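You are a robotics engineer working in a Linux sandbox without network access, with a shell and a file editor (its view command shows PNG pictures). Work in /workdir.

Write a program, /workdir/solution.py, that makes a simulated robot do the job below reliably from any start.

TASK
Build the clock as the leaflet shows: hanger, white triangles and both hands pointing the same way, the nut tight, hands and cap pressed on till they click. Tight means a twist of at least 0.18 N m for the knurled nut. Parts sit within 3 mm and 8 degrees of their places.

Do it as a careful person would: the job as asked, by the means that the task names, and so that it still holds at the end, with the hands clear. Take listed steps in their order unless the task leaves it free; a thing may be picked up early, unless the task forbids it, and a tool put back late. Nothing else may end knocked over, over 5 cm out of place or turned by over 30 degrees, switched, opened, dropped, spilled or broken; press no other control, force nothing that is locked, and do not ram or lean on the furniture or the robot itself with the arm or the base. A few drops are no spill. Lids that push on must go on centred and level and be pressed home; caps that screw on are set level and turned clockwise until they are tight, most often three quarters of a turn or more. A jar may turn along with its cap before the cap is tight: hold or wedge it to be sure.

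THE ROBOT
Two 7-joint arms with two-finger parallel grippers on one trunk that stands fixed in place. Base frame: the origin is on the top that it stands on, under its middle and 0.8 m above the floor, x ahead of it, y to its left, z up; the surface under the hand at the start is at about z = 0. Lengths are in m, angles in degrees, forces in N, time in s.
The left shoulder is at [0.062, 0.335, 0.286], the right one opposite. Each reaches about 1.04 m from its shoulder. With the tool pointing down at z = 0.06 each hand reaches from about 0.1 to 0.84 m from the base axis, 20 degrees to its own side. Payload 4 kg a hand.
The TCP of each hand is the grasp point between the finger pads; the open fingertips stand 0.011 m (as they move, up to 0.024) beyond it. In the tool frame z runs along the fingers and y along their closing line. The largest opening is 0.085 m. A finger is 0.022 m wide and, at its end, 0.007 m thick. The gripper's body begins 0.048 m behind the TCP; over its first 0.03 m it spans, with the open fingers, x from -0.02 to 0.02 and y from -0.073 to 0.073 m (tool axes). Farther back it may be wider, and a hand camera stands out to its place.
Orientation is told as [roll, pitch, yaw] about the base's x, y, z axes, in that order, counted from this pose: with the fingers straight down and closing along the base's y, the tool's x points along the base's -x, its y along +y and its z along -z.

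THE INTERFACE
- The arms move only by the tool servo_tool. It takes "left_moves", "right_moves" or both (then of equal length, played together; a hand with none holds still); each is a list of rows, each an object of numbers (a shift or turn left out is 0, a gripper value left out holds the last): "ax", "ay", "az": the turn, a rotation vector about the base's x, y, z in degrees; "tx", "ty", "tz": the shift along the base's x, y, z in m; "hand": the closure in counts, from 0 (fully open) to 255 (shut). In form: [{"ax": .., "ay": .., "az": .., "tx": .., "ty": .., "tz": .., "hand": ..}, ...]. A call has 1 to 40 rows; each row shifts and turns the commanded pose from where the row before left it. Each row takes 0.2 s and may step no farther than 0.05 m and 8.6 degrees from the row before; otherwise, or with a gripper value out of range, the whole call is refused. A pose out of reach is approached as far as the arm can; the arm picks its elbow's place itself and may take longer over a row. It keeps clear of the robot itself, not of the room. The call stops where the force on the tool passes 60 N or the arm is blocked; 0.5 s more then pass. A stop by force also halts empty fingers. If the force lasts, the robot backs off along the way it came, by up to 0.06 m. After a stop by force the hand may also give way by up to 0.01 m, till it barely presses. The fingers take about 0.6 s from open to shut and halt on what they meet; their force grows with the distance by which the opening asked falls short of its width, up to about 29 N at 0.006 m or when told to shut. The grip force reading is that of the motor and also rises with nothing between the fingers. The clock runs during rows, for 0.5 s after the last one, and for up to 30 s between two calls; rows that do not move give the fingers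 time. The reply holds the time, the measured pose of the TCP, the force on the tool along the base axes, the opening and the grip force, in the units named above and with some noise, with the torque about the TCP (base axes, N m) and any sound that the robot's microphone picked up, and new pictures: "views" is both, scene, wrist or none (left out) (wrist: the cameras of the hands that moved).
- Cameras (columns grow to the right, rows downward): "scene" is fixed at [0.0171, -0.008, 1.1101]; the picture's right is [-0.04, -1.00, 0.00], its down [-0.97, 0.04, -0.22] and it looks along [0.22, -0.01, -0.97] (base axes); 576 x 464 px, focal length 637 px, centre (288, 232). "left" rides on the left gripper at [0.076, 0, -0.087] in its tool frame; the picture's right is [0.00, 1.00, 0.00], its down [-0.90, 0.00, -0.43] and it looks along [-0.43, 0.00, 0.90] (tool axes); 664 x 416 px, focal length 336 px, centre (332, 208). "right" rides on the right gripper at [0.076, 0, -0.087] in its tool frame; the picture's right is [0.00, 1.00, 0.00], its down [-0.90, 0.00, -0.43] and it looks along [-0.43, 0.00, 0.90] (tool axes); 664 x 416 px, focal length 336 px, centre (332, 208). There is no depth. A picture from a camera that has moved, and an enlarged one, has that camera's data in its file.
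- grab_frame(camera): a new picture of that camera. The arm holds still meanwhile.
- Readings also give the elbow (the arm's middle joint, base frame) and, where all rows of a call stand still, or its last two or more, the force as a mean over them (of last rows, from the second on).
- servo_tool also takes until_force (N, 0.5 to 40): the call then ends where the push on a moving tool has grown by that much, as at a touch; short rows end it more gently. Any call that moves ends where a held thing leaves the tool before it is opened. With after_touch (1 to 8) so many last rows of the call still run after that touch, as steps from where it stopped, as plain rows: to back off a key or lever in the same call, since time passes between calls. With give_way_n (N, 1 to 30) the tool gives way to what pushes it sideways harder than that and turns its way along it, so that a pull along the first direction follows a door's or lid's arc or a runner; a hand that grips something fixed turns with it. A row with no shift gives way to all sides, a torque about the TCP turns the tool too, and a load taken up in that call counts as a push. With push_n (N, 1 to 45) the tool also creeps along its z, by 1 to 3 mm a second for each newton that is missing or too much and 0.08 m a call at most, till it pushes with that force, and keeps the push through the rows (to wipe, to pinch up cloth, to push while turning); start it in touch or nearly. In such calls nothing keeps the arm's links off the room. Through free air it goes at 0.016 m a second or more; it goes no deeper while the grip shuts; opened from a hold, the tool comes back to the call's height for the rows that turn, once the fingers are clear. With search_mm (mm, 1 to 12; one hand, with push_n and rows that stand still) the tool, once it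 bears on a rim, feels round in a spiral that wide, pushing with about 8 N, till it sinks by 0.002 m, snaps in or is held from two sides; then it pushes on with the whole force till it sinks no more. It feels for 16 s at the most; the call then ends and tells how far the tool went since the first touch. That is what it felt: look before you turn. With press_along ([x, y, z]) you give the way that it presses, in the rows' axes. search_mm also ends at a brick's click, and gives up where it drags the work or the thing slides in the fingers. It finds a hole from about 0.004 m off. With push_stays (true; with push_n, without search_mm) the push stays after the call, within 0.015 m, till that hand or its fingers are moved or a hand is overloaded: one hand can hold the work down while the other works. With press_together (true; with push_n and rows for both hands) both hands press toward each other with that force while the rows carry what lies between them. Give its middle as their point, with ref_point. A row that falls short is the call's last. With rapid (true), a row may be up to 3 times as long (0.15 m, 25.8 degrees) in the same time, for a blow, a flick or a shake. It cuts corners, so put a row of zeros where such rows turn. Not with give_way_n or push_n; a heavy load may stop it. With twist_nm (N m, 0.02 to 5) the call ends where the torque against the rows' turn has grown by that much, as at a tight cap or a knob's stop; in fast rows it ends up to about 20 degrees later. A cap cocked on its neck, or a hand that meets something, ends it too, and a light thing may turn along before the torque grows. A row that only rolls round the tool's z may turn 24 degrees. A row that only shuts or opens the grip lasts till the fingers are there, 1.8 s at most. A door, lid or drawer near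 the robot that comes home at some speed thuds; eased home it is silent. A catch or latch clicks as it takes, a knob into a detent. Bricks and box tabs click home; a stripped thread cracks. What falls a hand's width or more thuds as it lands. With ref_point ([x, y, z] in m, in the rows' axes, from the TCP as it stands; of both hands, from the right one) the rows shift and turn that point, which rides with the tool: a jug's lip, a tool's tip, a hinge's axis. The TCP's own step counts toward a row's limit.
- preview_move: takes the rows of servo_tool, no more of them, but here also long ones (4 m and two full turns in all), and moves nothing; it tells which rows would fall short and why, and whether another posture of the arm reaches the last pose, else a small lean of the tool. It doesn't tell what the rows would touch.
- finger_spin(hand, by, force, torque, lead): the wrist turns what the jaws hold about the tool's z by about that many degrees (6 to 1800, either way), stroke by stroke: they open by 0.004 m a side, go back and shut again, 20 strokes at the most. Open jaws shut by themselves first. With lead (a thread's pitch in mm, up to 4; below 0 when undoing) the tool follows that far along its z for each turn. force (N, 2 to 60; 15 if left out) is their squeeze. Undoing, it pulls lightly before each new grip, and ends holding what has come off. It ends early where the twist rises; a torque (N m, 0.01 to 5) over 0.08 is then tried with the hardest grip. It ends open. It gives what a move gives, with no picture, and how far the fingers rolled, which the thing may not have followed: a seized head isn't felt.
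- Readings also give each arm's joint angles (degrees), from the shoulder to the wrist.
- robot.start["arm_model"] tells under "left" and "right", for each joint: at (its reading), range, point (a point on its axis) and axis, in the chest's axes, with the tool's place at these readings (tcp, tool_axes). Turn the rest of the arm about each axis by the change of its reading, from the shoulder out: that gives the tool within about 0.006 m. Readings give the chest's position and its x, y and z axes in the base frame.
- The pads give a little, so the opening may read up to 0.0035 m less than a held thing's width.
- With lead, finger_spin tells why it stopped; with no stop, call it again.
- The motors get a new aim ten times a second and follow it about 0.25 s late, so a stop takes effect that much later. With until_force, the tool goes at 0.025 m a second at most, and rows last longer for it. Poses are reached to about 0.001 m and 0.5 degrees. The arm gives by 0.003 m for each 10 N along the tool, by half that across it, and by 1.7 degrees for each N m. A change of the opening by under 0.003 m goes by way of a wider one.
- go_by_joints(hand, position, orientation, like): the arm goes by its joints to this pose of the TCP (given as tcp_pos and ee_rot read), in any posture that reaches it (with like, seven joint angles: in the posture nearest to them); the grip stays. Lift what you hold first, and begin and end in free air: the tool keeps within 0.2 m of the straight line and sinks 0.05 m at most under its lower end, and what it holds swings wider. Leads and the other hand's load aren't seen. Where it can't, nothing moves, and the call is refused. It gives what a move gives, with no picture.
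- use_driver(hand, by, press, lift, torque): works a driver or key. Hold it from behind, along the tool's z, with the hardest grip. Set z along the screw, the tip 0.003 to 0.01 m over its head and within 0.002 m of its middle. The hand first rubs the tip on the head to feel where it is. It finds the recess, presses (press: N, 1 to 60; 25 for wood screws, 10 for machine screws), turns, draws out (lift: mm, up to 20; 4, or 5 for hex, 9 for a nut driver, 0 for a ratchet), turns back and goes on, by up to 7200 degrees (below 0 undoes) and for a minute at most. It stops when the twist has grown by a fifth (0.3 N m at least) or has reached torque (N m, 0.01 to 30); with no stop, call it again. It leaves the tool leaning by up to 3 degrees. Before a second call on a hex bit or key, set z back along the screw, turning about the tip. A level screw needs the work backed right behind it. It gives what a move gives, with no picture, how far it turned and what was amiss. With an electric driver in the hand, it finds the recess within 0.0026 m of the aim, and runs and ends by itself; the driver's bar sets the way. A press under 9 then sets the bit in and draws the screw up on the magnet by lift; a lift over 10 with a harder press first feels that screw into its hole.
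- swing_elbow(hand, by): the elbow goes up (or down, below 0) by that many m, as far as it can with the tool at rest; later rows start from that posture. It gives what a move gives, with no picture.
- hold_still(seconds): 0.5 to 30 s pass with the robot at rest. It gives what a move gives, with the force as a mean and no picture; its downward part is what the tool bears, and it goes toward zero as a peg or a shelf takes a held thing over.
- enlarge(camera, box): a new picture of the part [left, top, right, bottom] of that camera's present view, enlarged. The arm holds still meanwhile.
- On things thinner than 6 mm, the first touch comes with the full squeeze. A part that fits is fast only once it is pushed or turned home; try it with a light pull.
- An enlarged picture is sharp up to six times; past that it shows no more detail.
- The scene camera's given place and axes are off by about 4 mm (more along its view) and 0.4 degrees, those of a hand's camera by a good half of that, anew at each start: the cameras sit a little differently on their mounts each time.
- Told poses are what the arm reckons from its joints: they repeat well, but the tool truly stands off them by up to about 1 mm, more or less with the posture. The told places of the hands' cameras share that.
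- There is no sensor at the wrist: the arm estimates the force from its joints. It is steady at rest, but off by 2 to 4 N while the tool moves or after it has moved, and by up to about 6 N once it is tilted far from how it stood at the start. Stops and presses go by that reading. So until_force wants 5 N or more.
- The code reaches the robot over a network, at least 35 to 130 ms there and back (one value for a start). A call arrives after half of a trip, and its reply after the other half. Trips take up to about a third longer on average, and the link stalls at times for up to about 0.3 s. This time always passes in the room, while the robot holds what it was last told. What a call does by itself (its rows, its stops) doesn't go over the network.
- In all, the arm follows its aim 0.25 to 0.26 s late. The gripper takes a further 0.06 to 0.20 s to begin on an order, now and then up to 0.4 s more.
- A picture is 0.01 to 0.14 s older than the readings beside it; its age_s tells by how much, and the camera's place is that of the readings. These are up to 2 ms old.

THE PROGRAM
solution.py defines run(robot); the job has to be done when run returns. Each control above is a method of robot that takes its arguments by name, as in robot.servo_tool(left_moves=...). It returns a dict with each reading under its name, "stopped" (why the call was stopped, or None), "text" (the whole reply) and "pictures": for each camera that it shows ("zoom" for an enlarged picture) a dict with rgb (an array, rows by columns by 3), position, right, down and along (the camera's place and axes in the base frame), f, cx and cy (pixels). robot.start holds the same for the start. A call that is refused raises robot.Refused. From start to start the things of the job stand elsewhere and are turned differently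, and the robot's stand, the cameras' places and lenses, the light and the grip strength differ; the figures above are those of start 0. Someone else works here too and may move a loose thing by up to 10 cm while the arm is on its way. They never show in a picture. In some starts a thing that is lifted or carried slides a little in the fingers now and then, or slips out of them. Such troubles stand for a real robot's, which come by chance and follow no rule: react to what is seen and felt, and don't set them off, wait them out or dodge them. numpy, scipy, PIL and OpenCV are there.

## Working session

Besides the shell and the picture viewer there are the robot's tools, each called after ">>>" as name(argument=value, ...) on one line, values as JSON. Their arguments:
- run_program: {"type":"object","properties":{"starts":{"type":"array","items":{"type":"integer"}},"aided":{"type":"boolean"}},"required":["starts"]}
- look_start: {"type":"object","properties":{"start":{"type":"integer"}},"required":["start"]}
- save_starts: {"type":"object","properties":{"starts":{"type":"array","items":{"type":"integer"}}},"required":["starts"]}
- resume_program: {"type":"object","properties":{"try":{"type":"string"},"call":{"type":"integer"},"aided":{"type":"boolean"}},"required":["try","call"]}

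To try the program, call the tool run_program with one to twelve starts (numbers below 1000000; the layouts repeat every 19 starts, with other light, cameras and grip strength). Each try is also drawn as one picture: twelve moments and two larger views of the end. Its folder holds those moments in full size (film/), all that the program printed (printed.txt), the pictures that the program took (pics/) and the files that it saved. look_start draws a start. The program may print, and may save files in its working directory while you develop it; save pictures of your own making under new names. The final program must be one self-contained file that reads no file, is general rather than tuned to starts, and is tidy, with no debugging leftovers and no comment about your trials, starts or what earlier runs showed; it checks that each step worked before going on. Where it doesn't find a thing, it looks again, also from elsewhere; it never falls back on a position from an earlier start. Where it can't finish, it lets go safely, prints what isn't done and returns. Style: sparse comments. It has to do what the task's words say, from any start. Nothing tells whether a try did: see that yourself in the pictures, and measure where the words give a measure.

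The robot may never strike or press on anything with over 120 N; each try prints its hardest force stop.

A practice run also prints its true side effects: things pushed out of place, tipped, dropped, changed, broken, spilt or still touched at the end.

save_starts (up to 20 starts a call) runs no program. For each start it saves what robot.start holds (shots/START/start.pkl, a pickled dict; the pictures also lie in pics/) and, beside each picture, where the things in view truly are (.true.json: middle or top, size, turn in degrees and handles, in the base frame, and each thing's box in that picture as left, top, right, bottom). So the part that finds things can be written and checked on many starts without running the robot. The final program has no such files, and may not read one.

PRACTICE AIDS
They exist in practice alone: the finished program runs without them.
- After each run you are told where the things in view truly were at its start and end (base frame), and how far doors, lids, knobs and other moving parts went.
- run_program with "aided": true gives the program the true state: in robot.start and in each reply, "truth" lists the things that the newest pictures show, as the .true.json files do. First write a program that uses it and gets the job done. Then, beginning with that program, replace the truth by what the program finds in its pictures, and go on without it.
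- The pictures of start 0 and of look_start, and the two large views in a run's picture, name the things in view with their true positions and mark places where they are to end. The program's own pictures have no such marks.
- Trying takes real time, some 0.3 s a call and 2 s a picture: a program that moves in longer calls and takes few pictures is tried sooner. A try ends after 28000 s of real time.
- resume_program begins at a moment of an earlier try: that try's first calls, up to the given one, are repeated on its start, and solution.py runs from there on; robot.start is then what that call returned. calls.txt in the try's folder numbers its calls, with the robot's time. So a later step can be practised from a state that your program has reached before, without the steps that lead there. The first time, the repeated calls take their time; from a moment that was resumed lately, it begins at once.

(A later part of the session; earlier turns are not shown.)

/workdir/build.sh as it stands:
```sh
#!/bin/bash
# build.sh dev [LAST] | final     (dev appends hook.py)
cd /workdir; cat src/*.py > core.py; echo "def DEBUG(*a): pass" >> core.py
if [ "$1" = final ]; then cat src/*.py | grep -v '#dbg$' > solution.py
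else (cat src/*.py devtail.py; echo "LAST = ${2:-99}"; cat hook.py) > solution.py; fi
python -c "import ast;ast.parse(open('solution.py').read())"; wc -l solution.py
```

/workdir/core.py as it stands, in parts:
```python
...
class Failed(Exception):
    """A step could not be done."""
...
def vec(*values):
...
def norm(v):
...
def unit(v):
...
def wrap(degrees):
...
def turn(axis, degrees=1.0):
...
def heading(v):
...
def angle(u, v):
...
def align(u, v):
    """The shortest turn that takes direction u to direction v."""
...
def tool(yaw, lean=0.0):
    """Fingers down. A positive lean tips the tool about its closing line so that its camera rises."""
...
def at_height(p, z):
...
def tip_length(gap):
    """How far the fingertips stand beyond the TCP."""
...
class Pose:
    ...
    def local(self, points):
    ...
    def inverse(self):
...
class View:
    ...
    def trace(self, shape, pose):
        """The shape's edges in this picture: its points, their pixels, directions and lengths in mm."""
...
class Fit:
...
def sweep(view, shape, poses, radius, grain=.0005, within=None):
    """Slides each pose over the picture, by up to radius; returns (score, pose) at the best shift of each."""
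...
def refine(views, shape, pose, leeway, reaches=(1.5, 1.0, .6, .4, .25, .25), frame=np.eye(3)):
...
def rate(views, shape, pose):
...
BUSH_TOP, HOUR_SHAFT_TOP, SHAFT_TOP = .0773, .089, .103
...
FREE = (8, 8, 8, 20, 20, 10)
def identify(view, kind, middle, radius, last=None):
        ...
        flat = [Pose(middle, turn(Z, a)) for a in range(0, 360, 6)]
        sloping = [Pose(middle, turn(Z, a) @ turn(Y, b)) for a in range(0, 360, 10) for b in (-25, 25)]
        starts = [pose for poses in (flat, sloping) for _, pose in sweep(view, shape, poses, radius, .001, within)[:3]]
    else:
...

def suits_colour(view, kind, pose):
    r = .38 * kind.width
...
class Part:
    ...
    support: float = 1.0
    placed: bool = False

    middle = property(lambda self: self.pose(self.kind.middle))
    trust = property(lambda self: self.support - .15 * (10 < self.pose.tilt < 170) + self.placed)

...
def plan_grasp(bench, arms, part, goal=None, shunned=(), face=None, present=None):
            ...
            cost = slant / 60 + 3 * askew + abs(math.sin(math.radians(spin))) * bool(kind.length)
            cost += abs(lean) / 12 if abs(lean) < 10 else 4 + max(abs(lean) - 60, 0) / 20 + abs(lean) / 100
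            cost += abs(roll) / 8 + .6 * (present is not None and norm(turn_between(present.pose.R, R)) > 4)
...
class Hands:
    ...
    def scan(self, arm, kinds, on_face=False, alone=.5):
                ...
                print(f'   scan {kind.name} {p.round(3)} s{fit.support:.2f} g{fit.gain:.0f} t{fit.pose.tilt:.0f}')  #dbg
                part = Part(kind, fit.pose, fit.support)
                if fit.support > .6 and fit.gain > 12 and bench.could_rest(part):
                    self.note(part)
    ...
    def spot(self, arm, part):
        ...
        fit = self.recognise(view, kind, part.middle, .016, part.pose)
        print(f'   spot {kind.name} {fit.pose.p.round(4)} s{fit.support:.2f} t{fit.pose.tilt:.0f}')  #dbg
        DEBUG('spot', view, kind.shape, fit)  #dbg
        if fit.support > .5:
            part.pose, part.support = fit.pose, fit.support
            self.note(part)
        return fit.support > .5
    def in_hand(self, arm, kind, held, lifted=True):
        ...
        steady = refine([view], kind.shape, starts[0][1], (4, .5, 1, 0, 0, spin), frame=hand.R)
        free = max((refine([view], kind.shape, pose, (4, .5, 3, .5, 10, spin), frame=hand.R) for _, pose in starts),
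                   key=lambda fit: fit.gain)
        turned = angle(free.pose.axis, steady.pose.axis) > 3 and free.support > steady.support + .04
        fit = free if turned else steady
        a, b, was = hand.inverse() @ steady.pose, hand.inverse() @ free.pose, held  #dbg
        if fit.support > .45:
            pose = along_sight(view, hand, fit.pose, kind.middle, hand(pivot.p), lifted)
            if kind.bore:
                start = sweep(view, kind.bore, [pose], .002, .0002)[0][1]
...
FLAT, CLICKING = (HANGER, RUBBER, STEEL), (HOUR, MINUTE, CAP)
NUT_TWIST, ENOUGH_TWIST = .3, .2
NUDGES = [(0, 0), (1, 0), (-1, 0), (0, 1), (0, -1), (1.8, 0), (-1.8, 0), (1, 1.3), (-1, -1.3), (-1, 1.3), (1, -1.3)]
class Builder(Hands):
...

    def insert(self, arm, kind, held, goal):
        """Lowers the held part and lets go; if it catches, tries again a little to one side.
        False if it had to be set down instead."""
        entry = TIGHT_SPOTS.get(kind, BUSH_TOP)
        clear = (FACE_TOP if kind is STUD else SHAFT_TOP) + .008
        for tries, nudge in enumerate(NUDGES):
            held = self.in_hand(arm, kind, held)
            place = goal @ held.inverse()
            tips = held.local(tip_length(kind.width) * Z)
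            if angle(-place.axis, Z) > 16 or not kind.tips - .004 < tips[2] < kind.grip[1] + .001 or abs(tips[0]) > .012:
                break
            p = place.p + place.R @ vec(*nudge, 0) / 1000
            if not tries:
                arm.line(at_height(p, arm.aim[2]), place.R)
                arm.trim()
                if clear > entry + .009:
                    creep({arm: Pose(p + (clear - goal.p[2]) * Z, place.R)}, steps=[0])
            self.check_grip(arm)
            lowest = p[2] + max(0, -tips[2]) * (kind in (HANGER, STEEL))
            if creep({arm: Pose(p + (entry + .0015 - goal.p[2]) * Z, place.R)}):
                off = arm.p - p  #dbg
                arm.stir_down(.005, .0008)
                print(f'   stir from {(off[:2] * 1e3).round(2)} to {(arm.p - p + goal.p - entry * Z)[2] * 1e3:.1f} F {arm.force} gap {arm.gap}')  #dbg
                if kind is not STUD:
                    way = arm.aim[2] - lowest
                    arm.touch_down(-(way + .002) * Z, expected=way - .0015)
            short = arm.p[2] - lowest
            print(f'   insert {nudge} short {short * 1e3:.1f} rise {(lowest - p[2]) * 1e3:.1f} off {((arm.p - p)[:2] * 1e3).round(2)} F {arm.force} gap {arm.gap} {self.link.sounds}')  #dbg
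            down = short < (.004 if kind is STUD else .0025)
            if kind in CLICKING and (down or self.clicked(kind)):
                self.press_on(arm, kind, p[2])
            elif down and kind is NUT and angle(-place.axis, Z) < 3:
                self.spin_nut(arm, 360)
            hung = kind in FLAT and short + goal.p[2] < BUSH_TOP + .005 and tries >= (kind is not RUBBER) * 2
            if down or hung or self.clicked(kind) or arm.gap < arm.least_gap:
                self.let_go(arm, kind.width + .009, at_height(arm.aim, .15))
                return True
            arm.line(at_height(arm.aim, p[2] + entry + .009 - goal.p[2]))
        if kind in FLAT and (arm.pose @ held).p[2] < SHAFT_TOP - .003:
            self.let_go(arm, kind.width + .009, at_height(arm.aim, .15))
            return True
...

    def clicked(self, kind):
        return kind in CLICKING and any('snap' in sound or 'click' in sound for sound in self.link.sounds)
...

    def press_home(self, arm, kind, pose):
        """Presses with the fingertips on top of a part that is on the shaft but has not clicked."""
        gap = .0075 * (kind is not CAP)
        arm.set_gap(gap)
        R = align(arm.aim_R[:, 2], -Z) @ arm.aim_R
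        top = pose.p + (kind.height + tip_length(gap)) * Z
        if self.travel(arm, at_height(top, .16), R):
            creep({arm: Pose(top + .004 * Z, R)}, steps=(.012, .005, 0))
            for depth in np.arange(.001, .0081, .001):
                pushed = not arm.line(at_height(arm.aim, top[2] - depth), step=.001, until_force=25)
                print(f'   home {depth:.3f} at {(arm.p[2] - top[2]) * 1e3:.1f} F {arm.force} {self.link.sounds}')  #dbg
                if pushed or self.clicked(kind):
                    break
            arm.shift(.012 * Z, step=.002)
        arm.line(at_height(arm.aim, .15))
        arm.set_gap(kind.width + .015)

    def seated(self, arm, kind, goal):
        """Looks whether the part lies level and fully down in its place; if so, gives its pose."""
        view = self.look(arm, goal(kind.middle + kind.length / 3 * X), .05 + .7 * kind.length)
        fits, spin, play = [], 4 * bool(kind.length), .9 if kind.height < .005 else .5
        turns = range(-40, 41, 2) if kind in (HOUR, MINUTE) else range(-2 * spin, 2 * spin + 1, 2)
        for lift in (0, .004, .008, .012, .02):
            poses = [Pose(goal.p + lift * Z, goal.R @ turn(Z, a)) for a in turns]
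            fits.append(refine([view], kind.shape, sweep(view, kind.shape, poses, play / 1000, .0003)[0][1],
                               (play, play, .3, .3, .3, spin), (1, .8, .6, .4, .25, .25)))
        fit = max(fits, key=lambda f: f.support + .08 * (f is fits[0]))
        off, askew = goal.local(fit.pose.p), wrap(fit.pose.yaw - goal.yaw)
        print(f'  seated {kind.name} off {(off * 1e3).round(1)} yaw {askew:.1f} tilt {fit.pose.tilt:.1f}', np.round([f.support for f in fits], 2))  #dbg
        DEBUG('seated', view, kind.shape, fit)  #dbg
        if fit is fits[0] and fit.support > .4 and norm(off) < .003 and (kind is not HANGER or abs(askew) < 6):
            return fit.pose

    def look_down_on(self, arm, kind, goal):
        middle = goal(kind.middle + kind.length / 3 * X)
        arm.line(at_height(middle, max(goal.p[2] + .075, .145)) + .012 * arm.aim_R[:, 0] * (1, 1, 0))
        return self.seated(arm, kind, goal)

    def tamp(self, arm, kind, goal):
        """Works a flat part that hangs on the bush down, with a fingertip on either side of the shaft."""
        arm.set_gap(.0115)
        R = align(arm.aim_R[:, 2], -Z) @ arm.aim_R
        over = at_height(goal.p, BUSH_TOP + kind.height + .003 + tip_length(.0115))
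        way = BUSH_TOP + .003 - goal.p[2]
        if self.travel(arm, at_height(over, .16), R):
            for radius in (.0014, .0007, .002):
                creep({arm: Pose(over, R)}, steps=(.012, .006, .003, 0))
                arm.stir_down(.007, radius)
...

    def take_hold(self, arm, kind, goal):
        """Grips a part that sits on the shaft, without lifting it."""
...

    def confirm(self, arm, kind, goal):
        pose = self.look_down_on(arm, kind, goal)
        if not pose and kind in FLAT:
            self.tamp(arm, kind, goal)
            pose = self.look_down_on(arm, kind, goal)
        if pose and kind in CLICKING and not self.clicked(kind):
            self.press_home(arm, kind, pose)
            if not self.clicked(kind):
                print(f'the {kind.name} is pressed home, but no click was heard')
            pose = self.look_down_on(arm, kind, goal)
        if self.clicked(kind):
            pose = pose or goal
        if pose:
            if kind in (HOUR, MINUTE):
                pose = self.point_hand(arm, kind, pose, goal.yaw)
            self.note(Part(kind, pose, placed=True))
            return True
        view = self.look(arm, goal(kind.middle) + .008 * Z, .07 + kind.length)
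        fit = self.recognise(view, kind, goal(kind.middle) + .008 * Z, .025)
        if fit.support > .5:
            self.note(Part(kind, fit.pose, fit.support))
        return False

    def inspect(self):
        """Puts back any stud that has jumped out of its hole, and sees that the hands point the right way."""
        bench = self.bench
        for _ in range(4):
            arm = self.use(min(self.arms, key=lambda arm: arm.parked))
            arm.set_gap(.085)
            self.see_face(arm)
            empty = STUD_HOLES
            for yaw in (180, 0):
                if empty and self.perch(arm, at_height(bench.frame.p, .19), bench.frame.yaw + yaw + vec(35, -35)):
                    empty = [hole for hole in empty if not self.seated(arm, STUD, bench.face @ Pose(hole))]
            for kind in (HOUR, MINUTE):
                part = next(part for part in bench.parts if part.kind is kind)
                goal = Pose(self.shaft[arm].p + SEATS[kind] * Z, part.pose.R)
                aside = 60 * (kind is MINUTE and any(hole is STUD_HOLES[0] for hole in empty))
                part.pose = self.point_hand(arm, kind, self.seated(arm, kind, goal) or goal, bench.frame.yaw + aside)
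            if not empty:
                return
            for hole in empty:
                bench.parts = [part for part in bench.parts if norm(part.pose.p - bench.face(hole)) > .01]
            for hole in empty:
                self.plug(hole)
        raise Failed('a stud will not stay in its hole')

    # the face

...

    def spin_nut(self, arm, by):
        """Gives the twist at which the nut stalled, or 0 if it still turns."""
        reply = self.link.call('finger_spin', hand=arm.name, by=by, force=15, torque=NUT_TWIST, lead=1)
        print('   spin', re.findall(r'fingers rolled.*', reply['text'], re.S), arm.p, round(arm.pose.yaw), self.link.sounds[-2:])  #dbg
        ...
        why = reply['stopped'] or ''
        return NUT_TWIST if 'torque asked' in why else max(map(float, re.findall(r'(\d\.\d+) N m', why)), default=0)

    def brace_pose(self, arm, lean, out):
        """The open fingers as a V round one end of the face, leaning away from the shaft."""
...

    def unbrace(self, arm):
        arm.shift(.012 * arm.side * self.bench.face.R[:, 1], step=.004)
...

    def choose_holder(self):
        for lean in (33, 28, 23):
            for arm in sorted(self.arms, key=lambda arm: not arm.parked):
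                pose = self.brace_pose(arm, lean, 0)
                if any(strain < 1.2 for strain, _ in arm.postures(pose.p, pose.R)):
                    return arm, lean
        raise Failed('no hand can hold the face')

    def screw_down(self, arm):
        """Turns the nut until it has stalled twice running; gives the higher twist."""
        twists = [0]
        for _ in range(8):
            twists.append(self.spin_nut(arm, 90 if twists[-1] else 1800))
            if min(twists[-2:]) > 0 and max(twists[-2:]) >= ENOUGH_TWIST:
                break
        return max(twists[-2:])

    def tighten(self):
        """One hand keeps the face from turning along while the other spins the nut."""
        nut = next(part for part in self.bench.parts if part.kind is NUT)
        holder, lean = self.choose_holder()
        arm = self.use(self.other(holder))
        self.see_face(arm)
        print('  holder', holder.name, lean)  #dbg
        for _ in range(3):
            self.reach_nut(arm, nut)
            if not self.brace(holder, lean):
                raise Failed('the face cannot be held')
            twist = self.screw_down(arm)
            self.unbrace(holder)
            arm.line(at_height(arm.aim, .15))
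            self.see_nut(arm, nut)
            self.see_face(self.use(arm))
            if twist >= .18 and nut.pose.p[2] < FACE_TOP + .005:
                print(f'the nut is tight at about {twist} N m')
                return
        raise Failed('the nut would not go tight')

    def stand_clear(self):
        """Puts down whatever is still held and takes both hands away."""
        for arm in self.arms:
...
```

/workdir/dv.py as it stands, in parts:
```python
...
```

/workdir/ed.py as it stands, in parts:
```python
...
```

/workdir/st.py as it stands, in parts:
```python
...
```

```bash
cd /workdir && ls runs/031_start120/dbg | grep spot.jpg; f=$(ls runs/031_start120/dbg/*spot.jpg | tail -5); python mont.py v/m.png 3 0.65 $f; cat > t_tri.py <<'E'
from dv import *
import os
names=sorted(f[:3] for f in os.listdir('runs/031_start120/dbg') if f.endswith('spot.pkl'))[2:]
V=[dv('031_start120',n) for n in names]
def triangulate(view, earlier, shape, pose):
    ray = unit(pose.p - view.camera.p)
    poses = [Pose(pose.p + d * ray, pose.R) for d in np.arange(-.024, .025, .002)]
    return max((refine([view, earlier], shape, start, FREE,(2.5,2,1.5,1,.6,.4,.25,.25)) for _, start in sweep(earlier, shape, poses, .001, .001)[:3]), key=lambda f:f.gain)
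for i,(v,p) in enumerate(V):
    f=identify(v,HANGER,p(HANGER.middle),.016)
    print(i,p.p,round(p.tilt),'now',f.pose.p,round(f.pose.tilt),round(f.support,2),v.camera.p)
    for j,(w,_) in enumerate(V):
        if j!=i:
            t=triangulate(v,w,HANGER.shape,p); print('     ',j,t.pose.p,round(t.pose.tilt),round(t.pose.yaw),round(t.support,2))
E
python t_tri.py
```

```text
001_spot.jpg
002_spot.jpg
009_spot.jpg
010_spot.jpg
011_spot.jpg
012_spot.jpg
013_spot.jpg
0 [ 0.3043 -0.0535  0.0688] 19 now [ 0.3006 -0.0518  0.0651] 20 0.52 [ 0.433  -0.0887  0.227 ]
      1 [ 0.2929 -0.0514  0.0541] 24 -1 0.78
      2 [ 0.2929 -0.0513  0.0539] 24 -1 0.74
      3 [ 0.2928 -0.0513  0.0537] 24 0 0.74
      4 [ 0.2926 -0.0514  0.054 ] 24 0 0.78
1 [ 0.2938 -0.0473  0.066 ] 13 now [ 0.2949 -0.0486  0.0606] 7 0.72 [0.3807 0.0057 0.2597]
      0 [ 0.2933 -0.0494  0.0579] 3 -1 0.55
      2 [ 0.2923 -0.0504  0.0541] 6 -2 0.58
      3 [ 0.2936 -0.0496  0.0572] 4 0 0.71
      4 [ 0.2923 -0.0509  0.0527] 3 -1 0.77
2 [ 0.2991 -0.0502  0.0614] 15 now [ 0.2975 -0.0499  0.062 ] 11 0.53 [ 0.3997 -0.0582  0.1903]
      0 [ 0.2929 -0.0513  0.0539] 24 -1 0.74
      1 [ 0.2925 -0.0516  0.0534] 27 -1 0.87
      3 [ 0.2922 -0.0516  0.0531] 27 -1 0.89
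      4 [ 0.2924 -0.0516  0.0536] 27 -1 0.87
3 [ 0.2938 -0.0501  0.0575] 20 now [ 0.2927 -0.0502  0.0555] 12 0.8 [ 0.3675 -0.0216  0.262 ]
      0 [ 0.2926 -0.0516  0.0535] 28 -1 0.86
      1 [ 0.2926 -0.0515  0.0536] 28 -1 0.93
      2 [ 0.2923 -0.0516  0.0532] 27 -1 0.89
      4 [ 0.2926 -0.0515  0.0539] 29 -1 0.91
4 [ 0.2918 -0.0512  0.0529] 5 now [ 0.2916 -0.0514  0.0523] 7 0.78 [ 0.3619 -0.0146  0.2043]
      0 [ 0.2926 -0.0512  0.0534] 24 -1 0.77
      1 [ 0.2923 -0.0511  0.0519] 4 -1 0.78
      2 [ 0.2926 -0.0511  0.0538] 22 -1 0.73
      3 [ 0.2922 -0.0512  0.0521] 4 -1 0.71
```

View /workdir/v/m.png

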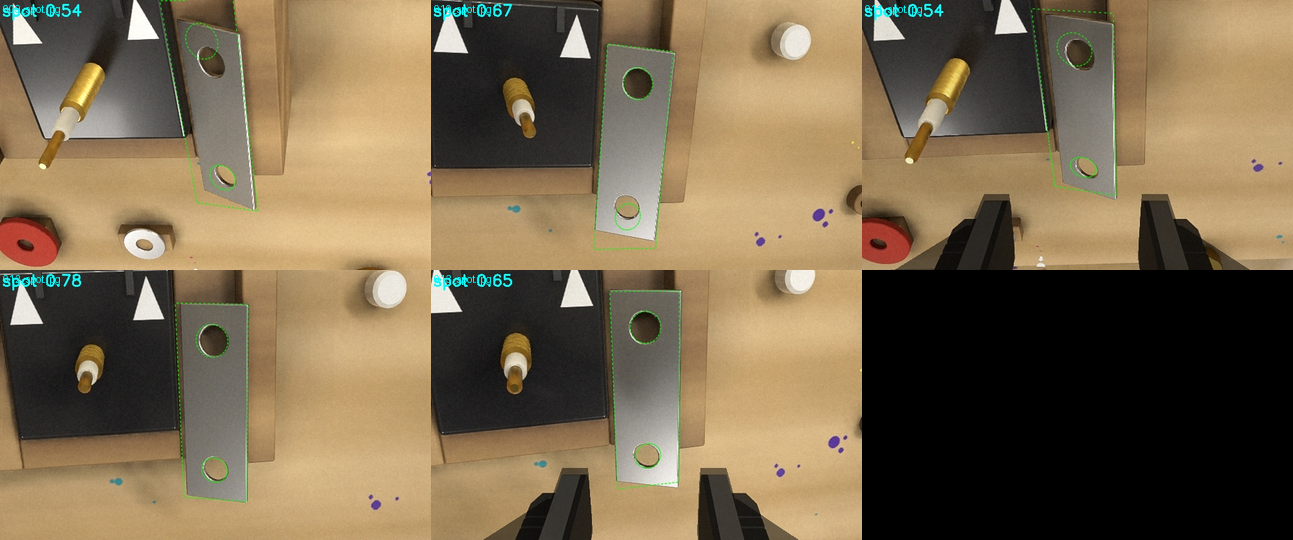

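```bash
cd /workdir && python - <<'E'
from ed import *
sub('b_kit','''        sloping = [Pose(middle, turn(Z, a) @ turn(Y, b)) for a in range(0, 360, 10) for b in (-25, 25)]
''','''        sloping = [Pose(middle, turn(Z, a) @ turn(axis, 25)) for a in range(0, 360, 8) for axis in (X, -X, Y, -Y)]
''')
sub('b_kit','''def suits_colour(''','''def triangulate(view, earlier, shape, fit):
    """Settles how far off a tilted part is with the help of an earlier picture, unless the part has moved since."""
    ray = unit(fit.pose.p - view.camera.p)
    poses = [Pose(fit.pose.p + by * ray, fit.pose.R) for by in np.arange(-.02, .021, .002)]
    fits = [refine([view, earlier], shape, start, FREE, (2, 1.5, 1, .6, .4, .25, .25))
            for _, start in sweep(earlier, shape, poses, .001)[:3]]
    both = max(fits, key=lambda f: f.gain, default=Fit(fit.pose))
    here = rate([view], shape, both.pose)
    return here if both.support > .55 and here.support > .9 * fit.support else fit


def suits_colour(''')
sub('d_bench','''    placed: bool = False

''','''    placed: bool = False
    first_view: View = None

''')
sub('e_hands','''                part = Part(kind, fit.pose, fit.support)
''','''                part = Part(kind, fit.pose, fit.support, first_view=close)
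''')
sub('e_hands','''        print(f'   spot {kind.name}''','''        if fit.support > .45 and 10 < fit.pose.tilt < 170 and part.first_view:
            print(f'   alone {fit.pose.p.round(4)} s{fit.support:.2f} t{fit.pose.tilt:.0f}')  #dbg
            fit = triangulate(view, part.first_view, kind.shape, fit)
        print(f'   spot {kind.name}''')
sub('e_hands','''            part.pose, part.support = fit.pose, fit.support
''','''            part.pose, part.support, part.first_view = fit.pose, fit.support, part.first_view or view
''')

# ---------------- insert
between('f_job','    def insert(','    def clicked(','''    def insert(self, arm, kind, held, goal):
        """Lowers the held part and lets go; if it catches, tries again a little to one side.
        False if it had to be set down instead."""
        entry = TIGHT_SPOTS.get(kind, BUSH_TOP)
        for tries, nudge in enumerate(NUDGES):
            held = self.in_hand(arm, kind, held)
            place = goal @ held.inverse()
            tips = held.local(tip_length(kind.width) * Z)
            if angle(-place.axis, Z) > 16 or not kind.tips - .004 < tips[2] < kind.grip[1] + .001 or abs(tips[0]) > .012:
                break
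            p = place.p + place.R @ vec(*nudge, 0) / 1000
            if not tries:
                self.line_up(arm, kind, Pose(p, place.R), goal)
            self.check_grip(arm)
            lowest = p[2] + max(0, -tips[2]) * (kind in (HANGER, STEEL))
            if creep({arm: Pose(p + (entry + .0015 - goal.p[2]) * Z, place.R)}):
                off = arm.p - p  #dbg
                threaded = arm.stir_down(.005, .0008)
                print(f'   stir from {(off[:2] * 1e3).round(2)} to {(arm.p - p + goal.p - entry * Z)[2] * 1e3:.1f} F {arm.force} gap {arm.gap}')  #dbg
                if threaded and kind in (HOUR, MINUTE):
                    self.point(arm, kind, held, goal)
                if kind is not STUD:
                    way = arm.aim[2] - lowest
                    arm.touch_down(-(way + .002) * Z, expected=way - .0015)
            short = arm.p[2] - lowest
            print(f'   insert {nudge} short {short * 1e3:.1f} rise {(lowest - p[2]) * 1e3:.1f} off {((arm.p - p)[:2] * 1e3).round(2)} F {arm.force} gap {arm.gap} {self.link.sounds}')  #dbg
            down = short < (.004 if kind is STUD else .0025)
            if kind in CLICKING and (down or self.clicked(kind)):
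                self.press_on(arm, kind, p[2])
            elif down and kind is NUT and angle(-place.axis, Z) < 3:
                self.spin_nut(arm, 360)
            hung = kind in FLAT and short + goal.p[2] < BUSH_TOP + .005 and tries >= (kind is not RUBBER) * 2
            if down or hung or self.clicked(kind) or arm.gap < arm.least_gap:
                self.let_go(arm, kind.width + .009, at_height(arm.aim, .15))
                return True
            arm.line(at_height(arm.aim, p[2] + entry + .009 - goal.p[2]))
        hole = (arm.pose @ held).p
        if kind in FLAT and tries and hole[2] < SHAFT_TOP - .003:
            self.let_go(arm, kind.width + .009, at_height(arm.aim, .15))
            return True
        arm.line(at_height(arm.aim, max(arm.aim[2], place.p[2] + SHAFT_TOP + .014 - goal.p[2])))
        self.set_down(arm, kind, held)
        return False

    def line_up(self, arm, kind, place, goal):
        """Brings the part over its place; a stud goes in from outside if the minute hand is in its way."""
        blades = [s for part in self.bench.parts if part.placed and part.kind is MINUTE for s in part.solids()]
        aside = .016 * self.bench.frame.R[:, 0] * (distance(blades, at_height(goal.p, SEATS[MINUTE])[None])[0] < .007)
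        arm.line(at_height(place.p + aside * (kind is STUD), arm.aim[2]), place.R)
        arm.trim()
        if kind is STUD and norm(aside):
            arm.line(at_height(arm.aim, place.p[2] + FACE_TOP + .003 - goal.p[2]), step=.01)
            arm.shift(-aside, step=.005)
        elif TIGHT_SPOTS.get(kind, BUSH_TOP) < SHAFT_TOP and kind is not STUD:
            creep({arm: Pose(place.p + (SHAFT_TOP + .008 - goal.p[2]) * Z, place.R)}, steps=[0])

    def point(self, arm, kind, held, goal):
        """Turns a clock hand on the shaft to point the right way, while it still can: once clicked it is fixed."""
        for _ in range(3):
            held = self.in_hand(arm, kind, held, lifted=False)
            hand = arm.pose @ held
            error = wrap(goal.yaw - hand.yaw)
            print(f'   pointing off by {error:.1f}')  #dbg
            if abs(error) < 1.5:
                return
            arm.line(hand.p + turn(Z, error) @ (arm.aim - hand.p), turn(Z, error) @ arm.aim_R)

''')
between('f_job','    def press_home(','    def look_down_on(','''    def press_home(self, arm, kind, pose):
        """Presses with the fingertips on top of a part that is on the shaft, then eases off."""
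        gap = .0075 * (kind is not CAP)
        arm.set_gap(gap)
        R = align(arm.aim_R[:, 2], -Z) @ arm.aim_R
        top = pose.p + (kind.height + tip_length(gap)) * Z
        if self.travel(arm, at_height(top, .16), R):
            creep({arm: Pose(top + .005 * Z, R)}, steps=(.012, .005, 0))
            free = arm.force[2]
            for depth in np.arange(.001, .0111, .002):
                arm.line(at_height(arm.aim, top[2] - depth), step=.001)
                print(f'   home {depth:.3f} at {(arm.p[2] - top[2]) * 1e3:.1f} F {arm.force} {self.link.sounds}')  #dbg
                if arm.force[2] - free > PRESS or kind is not CAP and self.clicked(kind):
                    break
            arm.shift((depth + .005) * Z, step=.001)
        arm.line(at_height(arm.aim, .15))
        arm.set_gap(kind.width + .015)

    def seated(self, arm, kind, goal):
        """Looks whether the part lies level and fully down in its place; if so, gives its pose."""
        view = self.look(arm, goal(kind.middle + kind.length / 3 * X), .05 + .7 * kind.length)
        fits, spin, play = {}, 4 * bool(kind.length), .9 if kind.thin else .5
        turns = range(-40, 41, 2) if kind in (HOUR, MINUTE) else range(-2 * spin, 2 * spin + 1, 2)
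        for lift in (0, .004, .008, .012, .02) + (-.0015, -.003) * (kind is NUT):
            poses = [Pose(goal.p + lift * Z, goal.R @ turn(Z, a)) for a in turns]
            fits[lift] = refine([view], kind.shape, sweep(view, kind.shape, poses, play / 1000, .0003)[0][1],
                                (play, play, .3, .3, .3, spin), (1, .8, .6, .4, .25, .25))
        lift = max(fits, key=lambda lift: fits[lift].support + .08 * (lift <= 0))
        fit = fits[lift]
        off, askew = goal.local(fit.pose.p), wrap(fit.pose.yaw - goal.yaw)
        print(f'  seated {kind.name} off {(off * 1e3).round(1)} yaw {askew:.1f} tilt {fit.pose.tilt:.1f}', np.round([f.support for f in fits.values()], 2))  #dbg
        DEBUG('seated', view, kind.shape, fit)  #dbg
        down = lift <= .004 * (kind in (STEEL, STUD))
        if down and fit.support > .4 and norm(off[:2]) < .003 and (kind is not HANGER or abs(askew) < 6):
            return fits[min(lift, 0)].pose

''')
between('f_job','    def look_down_on(','    def tamp(','''    def look_down_on(self, arm, kind, goal):
        """Sees whether a part is seated, if need be from a second side."""
        above = at_height(goal(kind.middle + kind.length / 3 * X), max(goal.p[2] + .075, .145))
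        arm.line(above + .012 * arm.aim_R[:, 0] * (1, 1, 0))
        if pose := self.seated(arm, kind, goal):
            return pose
        R = arm.aim_R
        if self.perch(arm, above + .01 * Z, heading(-R[:, 0]) + vec(90, -90)):
            pose = self.seated(arm, kind, goal)
            if not pose:
                self.travel(arm, above, R)
        return pose

''')
between('f_job','    def take_hold(','    def inspect(','''    def confirm(self, arm, kind, goal):
        pose = self.look_down_on(arm, kind, goal)
        if not pose and kind in FLAT:
            self.tamp(arm, kind, goal)
            pose = self.look_down_on(arm, kind, goal)
        if self.clicked(kind):
            pose = pose or goal
        if pose and (kind is CAP or kind in CLICKING and not self.clicked(kind)):
            self.press_home(arm, kind, pose)
            if not self.clicked(kind):
                print(f'the {kind.name} is pressed home, but no click was heard')
            pose = self.look_down_on(arm, kind, goal) or (pose if self.clicked(kind) else None)
        if pose:
            self.note(Part(kind, pose, placed=True))
            return True
        view = self.look(arm, goal(kind.middle) + .008 * Z, .07 + kind.length)
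        fit = self.recognise(view, kind, goal(kind.middle) + .008 * Z, .025)
        part = Part(kind, fit.pose, fit.support, first_view=view)
        print(f'  lies at {fit.pose.p.round(4)} t{fit.pose.tilt:.0f} s{fit.support:.2f}')  #dbg
        if fit.support > .5 and self.bench.could_rest(part):
            part.placed = kind is NUT and self.bench.on_shaft(part.middle) and part.pose.p[2] < BUSH_TOP
            self.note(part)
        return part.placed

''')
between('f_job','    def inspect(','    # the face','''    def inspect(self):
        """Puts back any stud that has jumped out of its hole, and tells if something points the wrong way."""
        bench = self.bench
        for _ in range(4):
            arm = self.use(min(self.arms, key=lambda arm: arm.parked))
            arm.set_gap(.085)
            self.see_face(arm)
            empty = STUD_HOLES
            for yaw in (180, 0, 90):
                if empty and self.perch(arm, at_height(bench.frame.p, .19), bench.frame.yaw + yaw + vec(35, -35)):
                    empty = [hole for hole in empty if not self.seated(arm, STUD, bench.face @ Pose(hole))]
            if not empty:
                break
            for hole in empty:
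                bench.parts = [part for part in bench.parts if norm(part.pose.p - bench.face(hole)) > .01]
            for hole in empty:
                self.plug(hole)
        else:
            raise Failed('a stud will not stay in its hole')
        pointing = {part.kind.name: part.pose for part in bench.parts if part.kind.length} | {'face': bench.face}
        for name, pose in pointing.items():
            if abs(error := wrap(pose.yaw - bench.frame.yaw)) > 8:
                raise Failed(f'the {name} points {error:.0f} degrees off')

''')
sub('f_job','NUT_TWIST, ENOUGH_TWIST = .3, .2','NUT_TWIST, ENOUGH_TWIST, PRESS = .3, .21, 16')
# ---------------- nut
sub('f_job','''    def spin_nut(self, arm, by):
        """Gives the twist at which the nut stalled, or 0 if it still turns."""
        reply = self.link.call('finger_spin', hand=arm.name, by=by, force=15, torque=NUT_TWIST, lead=1)''','''    def spin_nut(self, arm, by, force=15, twist=NUT_TWIST):
        """Gives the twist at which the nut stalled, or 0 if it still turns."""
        reply = self.link.call('finger_spin', hand=arm.name, by=by, force=force, torque=twist, lead=1)''')
sub('f_job',"return NUT_TWIST if 'torque asked'","return twist if 'torque asked'")
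between('f_job','    def brace_pose(','    def unbrace(','''    def brace_pose(self, arm, lean, out, bias=0.0):
        """The open fingers as a V round one end of the face, leaning away from the shaft.
        bias: by how much the V stands ahead of the face's proper turn, as the nut drags the face along."""
        face = Pose(self.bench.face.p, turn(Z, self.bench.frame.yaw + bias))
        R = face.R @ tool(-90 * arm.side, -lean)
        corner = face(vec(0, arm.side * (.0918 - .007 * math.tan(math.radians(lean)) + out), -.007))
        return Pose(corner - R @ vec(-.011, 0, tip_length(.07)), R)

    def brace(self, arm, lean, bias):
        arm.set_gap(.07)
        wide = self.brace_pose(arm, lean, .014, bias)
        return (self.travel(arm, wide.p + .075 * Z, wide.R) and arm.line(wide.p)
                and arm.line(self.brace_pose(arm, lean, -.0015, bias).p, step=.002))

''')
between('f_job','    def choose_holder(','    def stand_clear(','''    def choose_holder(self):
        options = []
        for arm in self.arms:
            for lean in (33, 28, 23, 18, 13):
                pose = self.brace_pose(arm, lean, 0)
                options += [(strain + (33 - lean) / 12 - .5 * arm.parked, arm, lean)
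                            for strain, _ in arm.postures(pose.p, pose.R)]
        if not options:
            raise Failed('no hand can hold the face')
        return min(options, key=lambda o: o[0])[1:]

    def screw_down(self, arm):
        """Turns the nut until it stalls and a second try with the hardest grip bears that out; gives the twist."""
        stalls = []
        for _ in range(7):
            if (twist := self.spin_nut(arm, 1800)) >= ENOUGH_TWIST:
                stalls.append(twist)
                if len(stalls) > 1 or self.spin_nut(arm, 40, 60, ENOUGH_TWIST):
                    break
        return max(stalls, default=0)

    def tighten(self):
        """One hand keeps the face from turning along while the other spins the nut."""
        nut = next(part for part in self.bench.parts if part.kind is NUT)
        holder, lean = self.choose_holder()
        arm, bias = self.use(self.other(holder)), 2.5
        self.see_face(arm)
        print('  holder', holder.name, lean)  #dbg
        for allowed in (3, 5, 7, 8):
            self.reach_nut(arm, nut)
            arm.set_gap(NUT.width - NUT.squeeze)
            if not self.brace(holder, lean, bias):
                raise Failed('the face cannot be held')
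            twist = self.screw_down(arm)
            self.unbrace(holder)
            arm.line(at_height(arm.aim, .15))
            self.see_nut(arm, nut)
            error = wrap(self.see_face(self.use(arm)).yaw - self.bench.frame.yaw)
            if twist and nut.pose.p[2] < FACE_TOP + .005 and abs(error) < allowed:
                print(f'the nut is tight at about {twist} N m')
                return
            bias = float(np.clip(bias - error, -2, 7))
        raise Failed('the nut would not go tight with the face pointing the right way')

''')
E
./build.sh dev 99; cat > t_ih.py <<'E'
from dv import *
import os
class FakeArm:
    def __init__(s,a,view):
        s.pose=view.told@a.bracket.inverse(); s.v=view; s.gap=.015; s.load=[]; s.least_gap=0
    def look(s,*a): return s.v
def test(run,i,side,names,kind):
    b=state(run,i); a=b.arms[side]; held=None
    for n in names:
        v,p=dv(run,n); f=FakeArm(a,v); held=held or f.pose.inverse()@p
        import time; t=time.time()
        held=b.in_hand(f,kind,held); print('      ->',n,'axis',round(angle(held.axis,-Z),1),'yaw',round(heading(held.R[:,0]),1),round(time.time()-t,1),'s')
for r in ('115','128','127','120'):
    print(r,[f[:-4] for f in sorted(os.listdir(f'runs/031_start{r}/dbg')) if f.endswith('pkl')][-28 if r in('115','128') else 0:][:28])
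E
python t_ih.py
```

```text
2112 solution.py
115 ['085_hand', '086_seated', '087_seated', '088_seated', '089_seated', '090_seated', '091_seated', '092_spot', '093_spot', '094_hand', '095_hand', '096_shaft', '097_hand', '098_seated', '099_face', '100_seated', '101_seated', '102_seated', '103_seated', '104_seated', '105_seated', '106_seated', '107_seated', '108_seated', '109_seated', '110_seated', '111_seated', '112_seated']
128 ['099_shaft', '100_hand', '101_seated', '102_seated', '103_seated', '104_seated', '105_seated', '106_seated', '107_spot', '108_spot', '109_hand', '110_hand', '111_shaft', '112_hand', '113_seated', '114_face', '115_seated', '116_seated', '117_seated', '118_seated', '119_seated', '120_seated', '121_seated', '122_seated', '123_seated', '124_seated', '125_seated', '126_seated']
127 ['001_spot', '002_spot', '003_hand', '004_hand', '005_shaft', '006_hand', '007_hand', '008_hand', '009_hand', '010_spot', '011_spot', '012_spot', '013_spot', '014_spot', '015_spot', '016_spot', '017_spot', '018_spot', '019_spot', '020_spot', '021_spot', '022_spot', '023_spot', '024_spot', '025_spot', '026_spot', '027_spot', '028_spot']
120 ['001_spot', '002_spot', '003_hand', '004_hand', '005_shaft', '006_hand', '007_seated', '008_seated', '009_spot', '010_spot', '011_spot', '012_spot', '013_spot']
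```

```bash
cd /workdir && ls runs/031_start115/dbg | grep -E '^0(7[6-9]|8[0-5]).*pkl' | tr '\n' ' '; ls runs/031_start128/dbg | grep -E '^(09[4-9]).*pkl' | tr '\n' ' '; sed -i '/^for r in/,$d' t_ih.py; cat >> t_ih.py <<'E'
test('031_start115',13,1,['082_hand','083_hand','085_hand'],MINUTE)
for side in (0,1): test('031_start128',13,side,['097_hand','098_hand','100_hand'],MINUTE)
test('031_start127',1,1,['003_hand','004_hand','006_hand','007_hand'],HANGER)
test('031_start120',1,1,['003_hand','004_hand','006_hand'],HANGER)
E
python t_ih.py
```

```text
076_hand.pkl 077_shaft.pkl 078_hand.pkl 079_seated.pkl 080_spot.pkl 081_spot.pkl 082_hand.pkl 083_hand.pkl 084_shaft.pkl 085_hand.pkl 094_hand.pkl 095_spot.pkl 096_spot.pkl 097_hand.pkl 098_hand.pkl 099_shaft.pkl    hand minute hand was [ 0.3  0.3 27. ] now [ 0.3  0.3 27. ] steady z27.1 s0.82 free z27.6 s0.88 turn 1.7 gap 0.015
      -> 082_hand axis 0.1 yaw -0.3 0.3 s
   hand minute hand was [ 0.3  0.3 27. ] now [ 0.3  0.3 27. ] steady z27.5 s0.84 free z28.1 s0.87 turn 1.8 gap 0.015
      -> 083_hand axis 0.1 yaw -0.3 0.3 s
   hand minute hand was [ 0.3  0.3 27. ] now [-0.   0.4 27. ] steady z26.7 s0.79 free z26.5 s0.80 turn 1.5 gap 0.015
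      -> 085_hand axis 0.1 yaw -10.5 0.3 s
   hand minute hand was [-0.4  0.1 28.1] now [-0.4  0.1 28.1] steady z28.6 s0.85 free z29.4 s0.90 turn 0.4 gap 0.015
      -> 097_hand axis 0.1 yaw 179.6 0.3 s
   hand minute hand was [-0.4  0.1 28.1] now [-0.5  0.1 28.1] steady z28.5 s0.73 free z30.4 s0.75 turn 0.4 gap 0.015
      -> 098_hand axis 0.1 yaw 179.6 0.3 s
   hand minute hand was [-0.5  0.1 28.1] now [-0.9  0.3 28.1] steady z28.4 s0.59 free z29.4 s0.62 turn 0.4 gap 0.015
      -> 100_hand axis 0.1 yaw 165.2 0.3 s
   hand minute hand was [-0.   0.2 27.5] now [-0.   0.2 27.5] steady z28.0 s0.85 free z28.8 s0.90 turn 0.4 gap 0.015
      -> 097_hand axis 0.1 yaw 179.6 0.3 s
   hand minute hand was [-0.   0.2 27.5] now [-0.1  0.2 27.5] steady z27.9 s0.73 free z29.8 s0.75 turn 0.2 gap 0.015
      -> 098_hand axis 0.1 yaw 179.5 0.3 s
   hand minute hand was [-0.1  0.2 27.5] now [-0.5  0.4 27.5] steady z27.7 s0.59 free z28.8 s0.62 turn 0.5 gap 0.015
      -> 100_hand axis 0.1 yaw 165.2 0.3 s
   hand hanger was [-4.5 -0.3 20.8] now [-4.5 -0.3 20.8] steady z21.0 s0.85 free z21.0 s0.85 turn 0.4 gap 0.015
      -> 003_hand axis 0.0 yaw 0.3 0.1 s
   hand hanger was [-4.5 -0.3 20.8] now [ 0.4 -0.6 21. ] steady z20.4 s0.31 free z21.0 s0.51 turn 64.5! gap 0.015
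      -> 004_hand axis 64.5 yaw 1.9 0.1 s
   hand hanger was [ 0.4 -0.6 21. ] now [ 0.8 -0.4 21.2] steady z21.1 s0.51 free z25.1 s0.70 turn 13.1! gap 0.015
      -> 006_hand axis 51.6 yaw 1.0 0.1 s
   hand hanger was [ 0.8 -0.4 21.2] now [ 0.8 -0.4 21.2] steady z20.7 s0.40 free z24.7 s0.72 turn 0.3 gap 0.015
      -> 007_hand axis 51.6 yaw 1.0 0.1 s
   hand hanger was [-3.9  0.  21.2] now [-3.9  0.  21.2] steady z21.6 s0.88 free z21.6 s0.88 turn 0.1 gap 0.015
      -> 003_hand axis 0.0 yaw 0.1 0.1 s
   hand hanger was [-3.9  0.  21.2] now [-1.7 -0.5 23.1] steady z21.1 s0.33 free z23.1 s0.72 turn 36.6! gap 0.015
      -> 004_hand axis 36.6 yaw -0.0 0.1 s
   hand hanger was [-1.7 -0.5 23.1] now [-2.  -0.  22.8] steady z24.0 s0.74 free z25.8 s0.89 turn 3.7! gap 0.015
      -> 006_hand axis 32.9 yaw -0.2 0.1 s
```

```bash
cd /workdir && python - <<'E'
from ed import *
sub('e_hands','''(4, .5, 3, .5, 10, spin), frame=hand.R) for _, pose in starts),''','''(4, .5, 5, .5, 10, spin), frame=hand.R) for _, pose in starts),''')
sub('e_hands','''        turned = angle(free.pose.axis, steady.pose.axis) > 3 and free.support > steady.support + .04
''','''        turned = angle(free.pose.axis, steady.pose.axis) > 3 and free.support > steady.support + .04
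        askew = kind.length and angle(free.pose.axis, -hand.axis) > 20
''')
sub('e_hands','''        fit = free if turned else steady
''','''        fit = free if turned or askew else steady
''')
sub('e_hands','''            pose = along_sight(view, hand, fit.pose, kind.middle, hand(pivot.p), lifted)
''','''            pose = fit.pose if askew else along_sight(view, hand, fit.pose, kind.middle, hand(pivot.p), lifted)
''')
E
./build.sh dev 99; cat >> t_ih.py <<'E'
E
sed -i 's/^from dv import \*/from dv import *\nimport devtail_dbg/' t_ih.py
cat > devtail_dbg.py <<'E'
import core,cv2,numpy as np
n=[0]
def DEBUG(tag, view, shape, fit):
    im = np.ascontiguousarray(view.rgb).copy()
    _, px, w, _ = view.trace(shape, fit.pose)
    for p, ww in zip(px, w):
        cv2.line(im, tuple(np.clip((p - ww * 1.5) * 16, -1e6, 1e6).astype(int)), tuple(np.clip((p + ww * 1.5) * 16, -1e6, 1e6).astype(int)), (0, 255, 0), 1, cv2.LINE_AA, 4)
    n[0]+=1; cv2.imwrite(f'/workdir/v/d{n[0]}.jpg', im[..., ::-1])
core.DEBUG=DEBUG
E
python t_ih.py | tail -14; python mont.py v/m.png 2 0.9 v/d3.jpg v/d9.jpg v/d11.jpg v/d13.jpg
```

```text
2113 solution.py
   hand hanger was [-4.5 -0.3 20.8] now [-4.5 -0.3 20.8] steady z21.0 s0.85 free z21.0 s0.85 turn 0.4 gap 0.015
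      -> 003_hand axis 0.0 yaw 0.3 0.1 s
   hand hanger was [-4.5 -0.3 20.8] now [-3.8 -0.6 27.8] steady z20.4 s0.31 free z27.8 s0.62 turn 49.5! gap 0.015
      -> 004_hand axis 49.5 yaw 0.1 0.1 s
   hand hanger was [-3.8 -0.6 27.8] now [-4.8 -0.2 29.1] steady z27.8 s0.81 free z29.1 s0.83 turn 1.2 gap 0.015
      -> 006_hand axis 48.3 yaw 0.9 0.1 s
   hand hanger was [-4.8 -0.2 29.1] now [-5.6 -0.2 30.4] steady z30.3 s0.87 free z30.5 s0.88 turn 0.2 gap 0.015
      -> 007_hand axis 48.4 yaw 0.7 0.1 s
   hand hanger was [-3.9  0.  21.2] now [-3.9  0.  21.2] steady z21.6 s0.88 free z21.6 s0.89 turn 0.1 gap 0.015
      -> 003_hand axis 0.0 yaw 0.1 0.1 s
   hand hanger was [-3.9  0.  21.2] now [-2.3 -0.4 24.3] steady z21.1 s0.33 free z24.3 s0.75 turn 34.9! gap 0.015
      -> 004_hand axis 34.9 yaw -0.1 0.1 s
   hand hanger was [-2.3 -0.4 24.3] now [-3.9 -0.2 25.5] steady z24.7 s0.84 free z25.9 s0.89 turn 2.1 gap 0.015
      -> 006_hand axis 32.8 yaw -0.2 0.1 s
```

View /workdir/v/m.png

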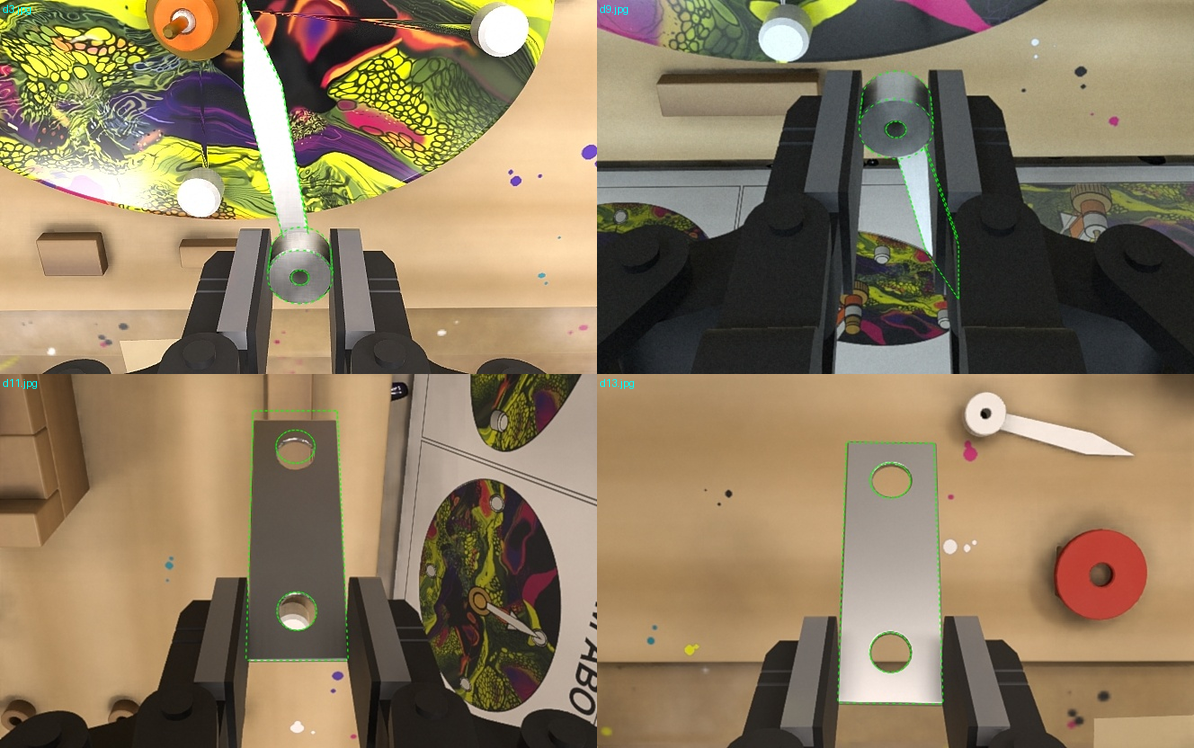

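```bash
cd /workdir && python - <<'E'
from ed import *
sub('d_bench','''            cost += abs(lean) / 12 if''','''            cost += .6 * (kind in (HOUR, MINUTE) and not 90 < spin < 270)
            cost += abs(lean) / 12 if''')
E
./build.sh dev 99; cat > lint.py <<'E'
import ast,builtins,sys,re
src=open(sys.argv[1]).read(); t=ast.parse(src)
defined=set(dir(builtins))
for n in ast.walk(t):
    if isinstance(n,(ast.FunctionDef,ast.ClassDef)): defined.add(n.name)
    elif isinstance(n,ast.Name) and isinstance(n.ctx,ast.Store): defined.add(n.id)
    elif isinstance(n,ast.arg): defined.add(n.arg)
    elif isinstance(n,ast.alias): defined.add((n.asname or n.name).split('.')[0])
    elif isinstance(n,ast.ExceptHandler) and n.name: defined.add(n.name)
used={n.id for n in ast.walk(t) if isinstance(n,ast.Name) and isinstance(n.ctx,ast.Load)}
print('undefined',used-defined)
attrs={n.attr for n in ast.walk(t) if isinstance(n,ast.Attribute)}
funcs={n.name for n in ast.walk(t) if isinstance(n,(ast.FunctionDef,ast.ClassDef))}
print('unused',{f for f in funcs if f not in used|attrs and not f.startswith('__')}, {n.id for s in t.body if isinstance(s,ast.Assign) for n in ast.walk(s) if isinstance(n,ast.Name) and isinstance(n.ctx,ast.Store) and n.id not in used})
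stored={n.attr for n in ast.walk(t) if isinstance(n,ast.Attribute) and isinstance(n.ctx,ast.Store)}
print('self attrs unknown',{n.attr for n in ast.walk(t) if isinstance(n,ast.Attribute) and isinstance(n.value,ast.Name) and n.value.id in('self','arm','bench','kind','part') and n.attr not in defined|stored})
print('long',[i+1 for i,l in enumerate(src.split('\n')) if len(l)>120 and not l.endswith('#dbg')])
E
python lint.py core.py
```

```text
2114 solution.py
undefined {'sys'}
unused {'run'} set()
self attrs unknown set()
long [437, 451, 785, 871, 932, 942, 1011, 1055, 1164, 1651, 1937, 1940, 1943, 2002]
```

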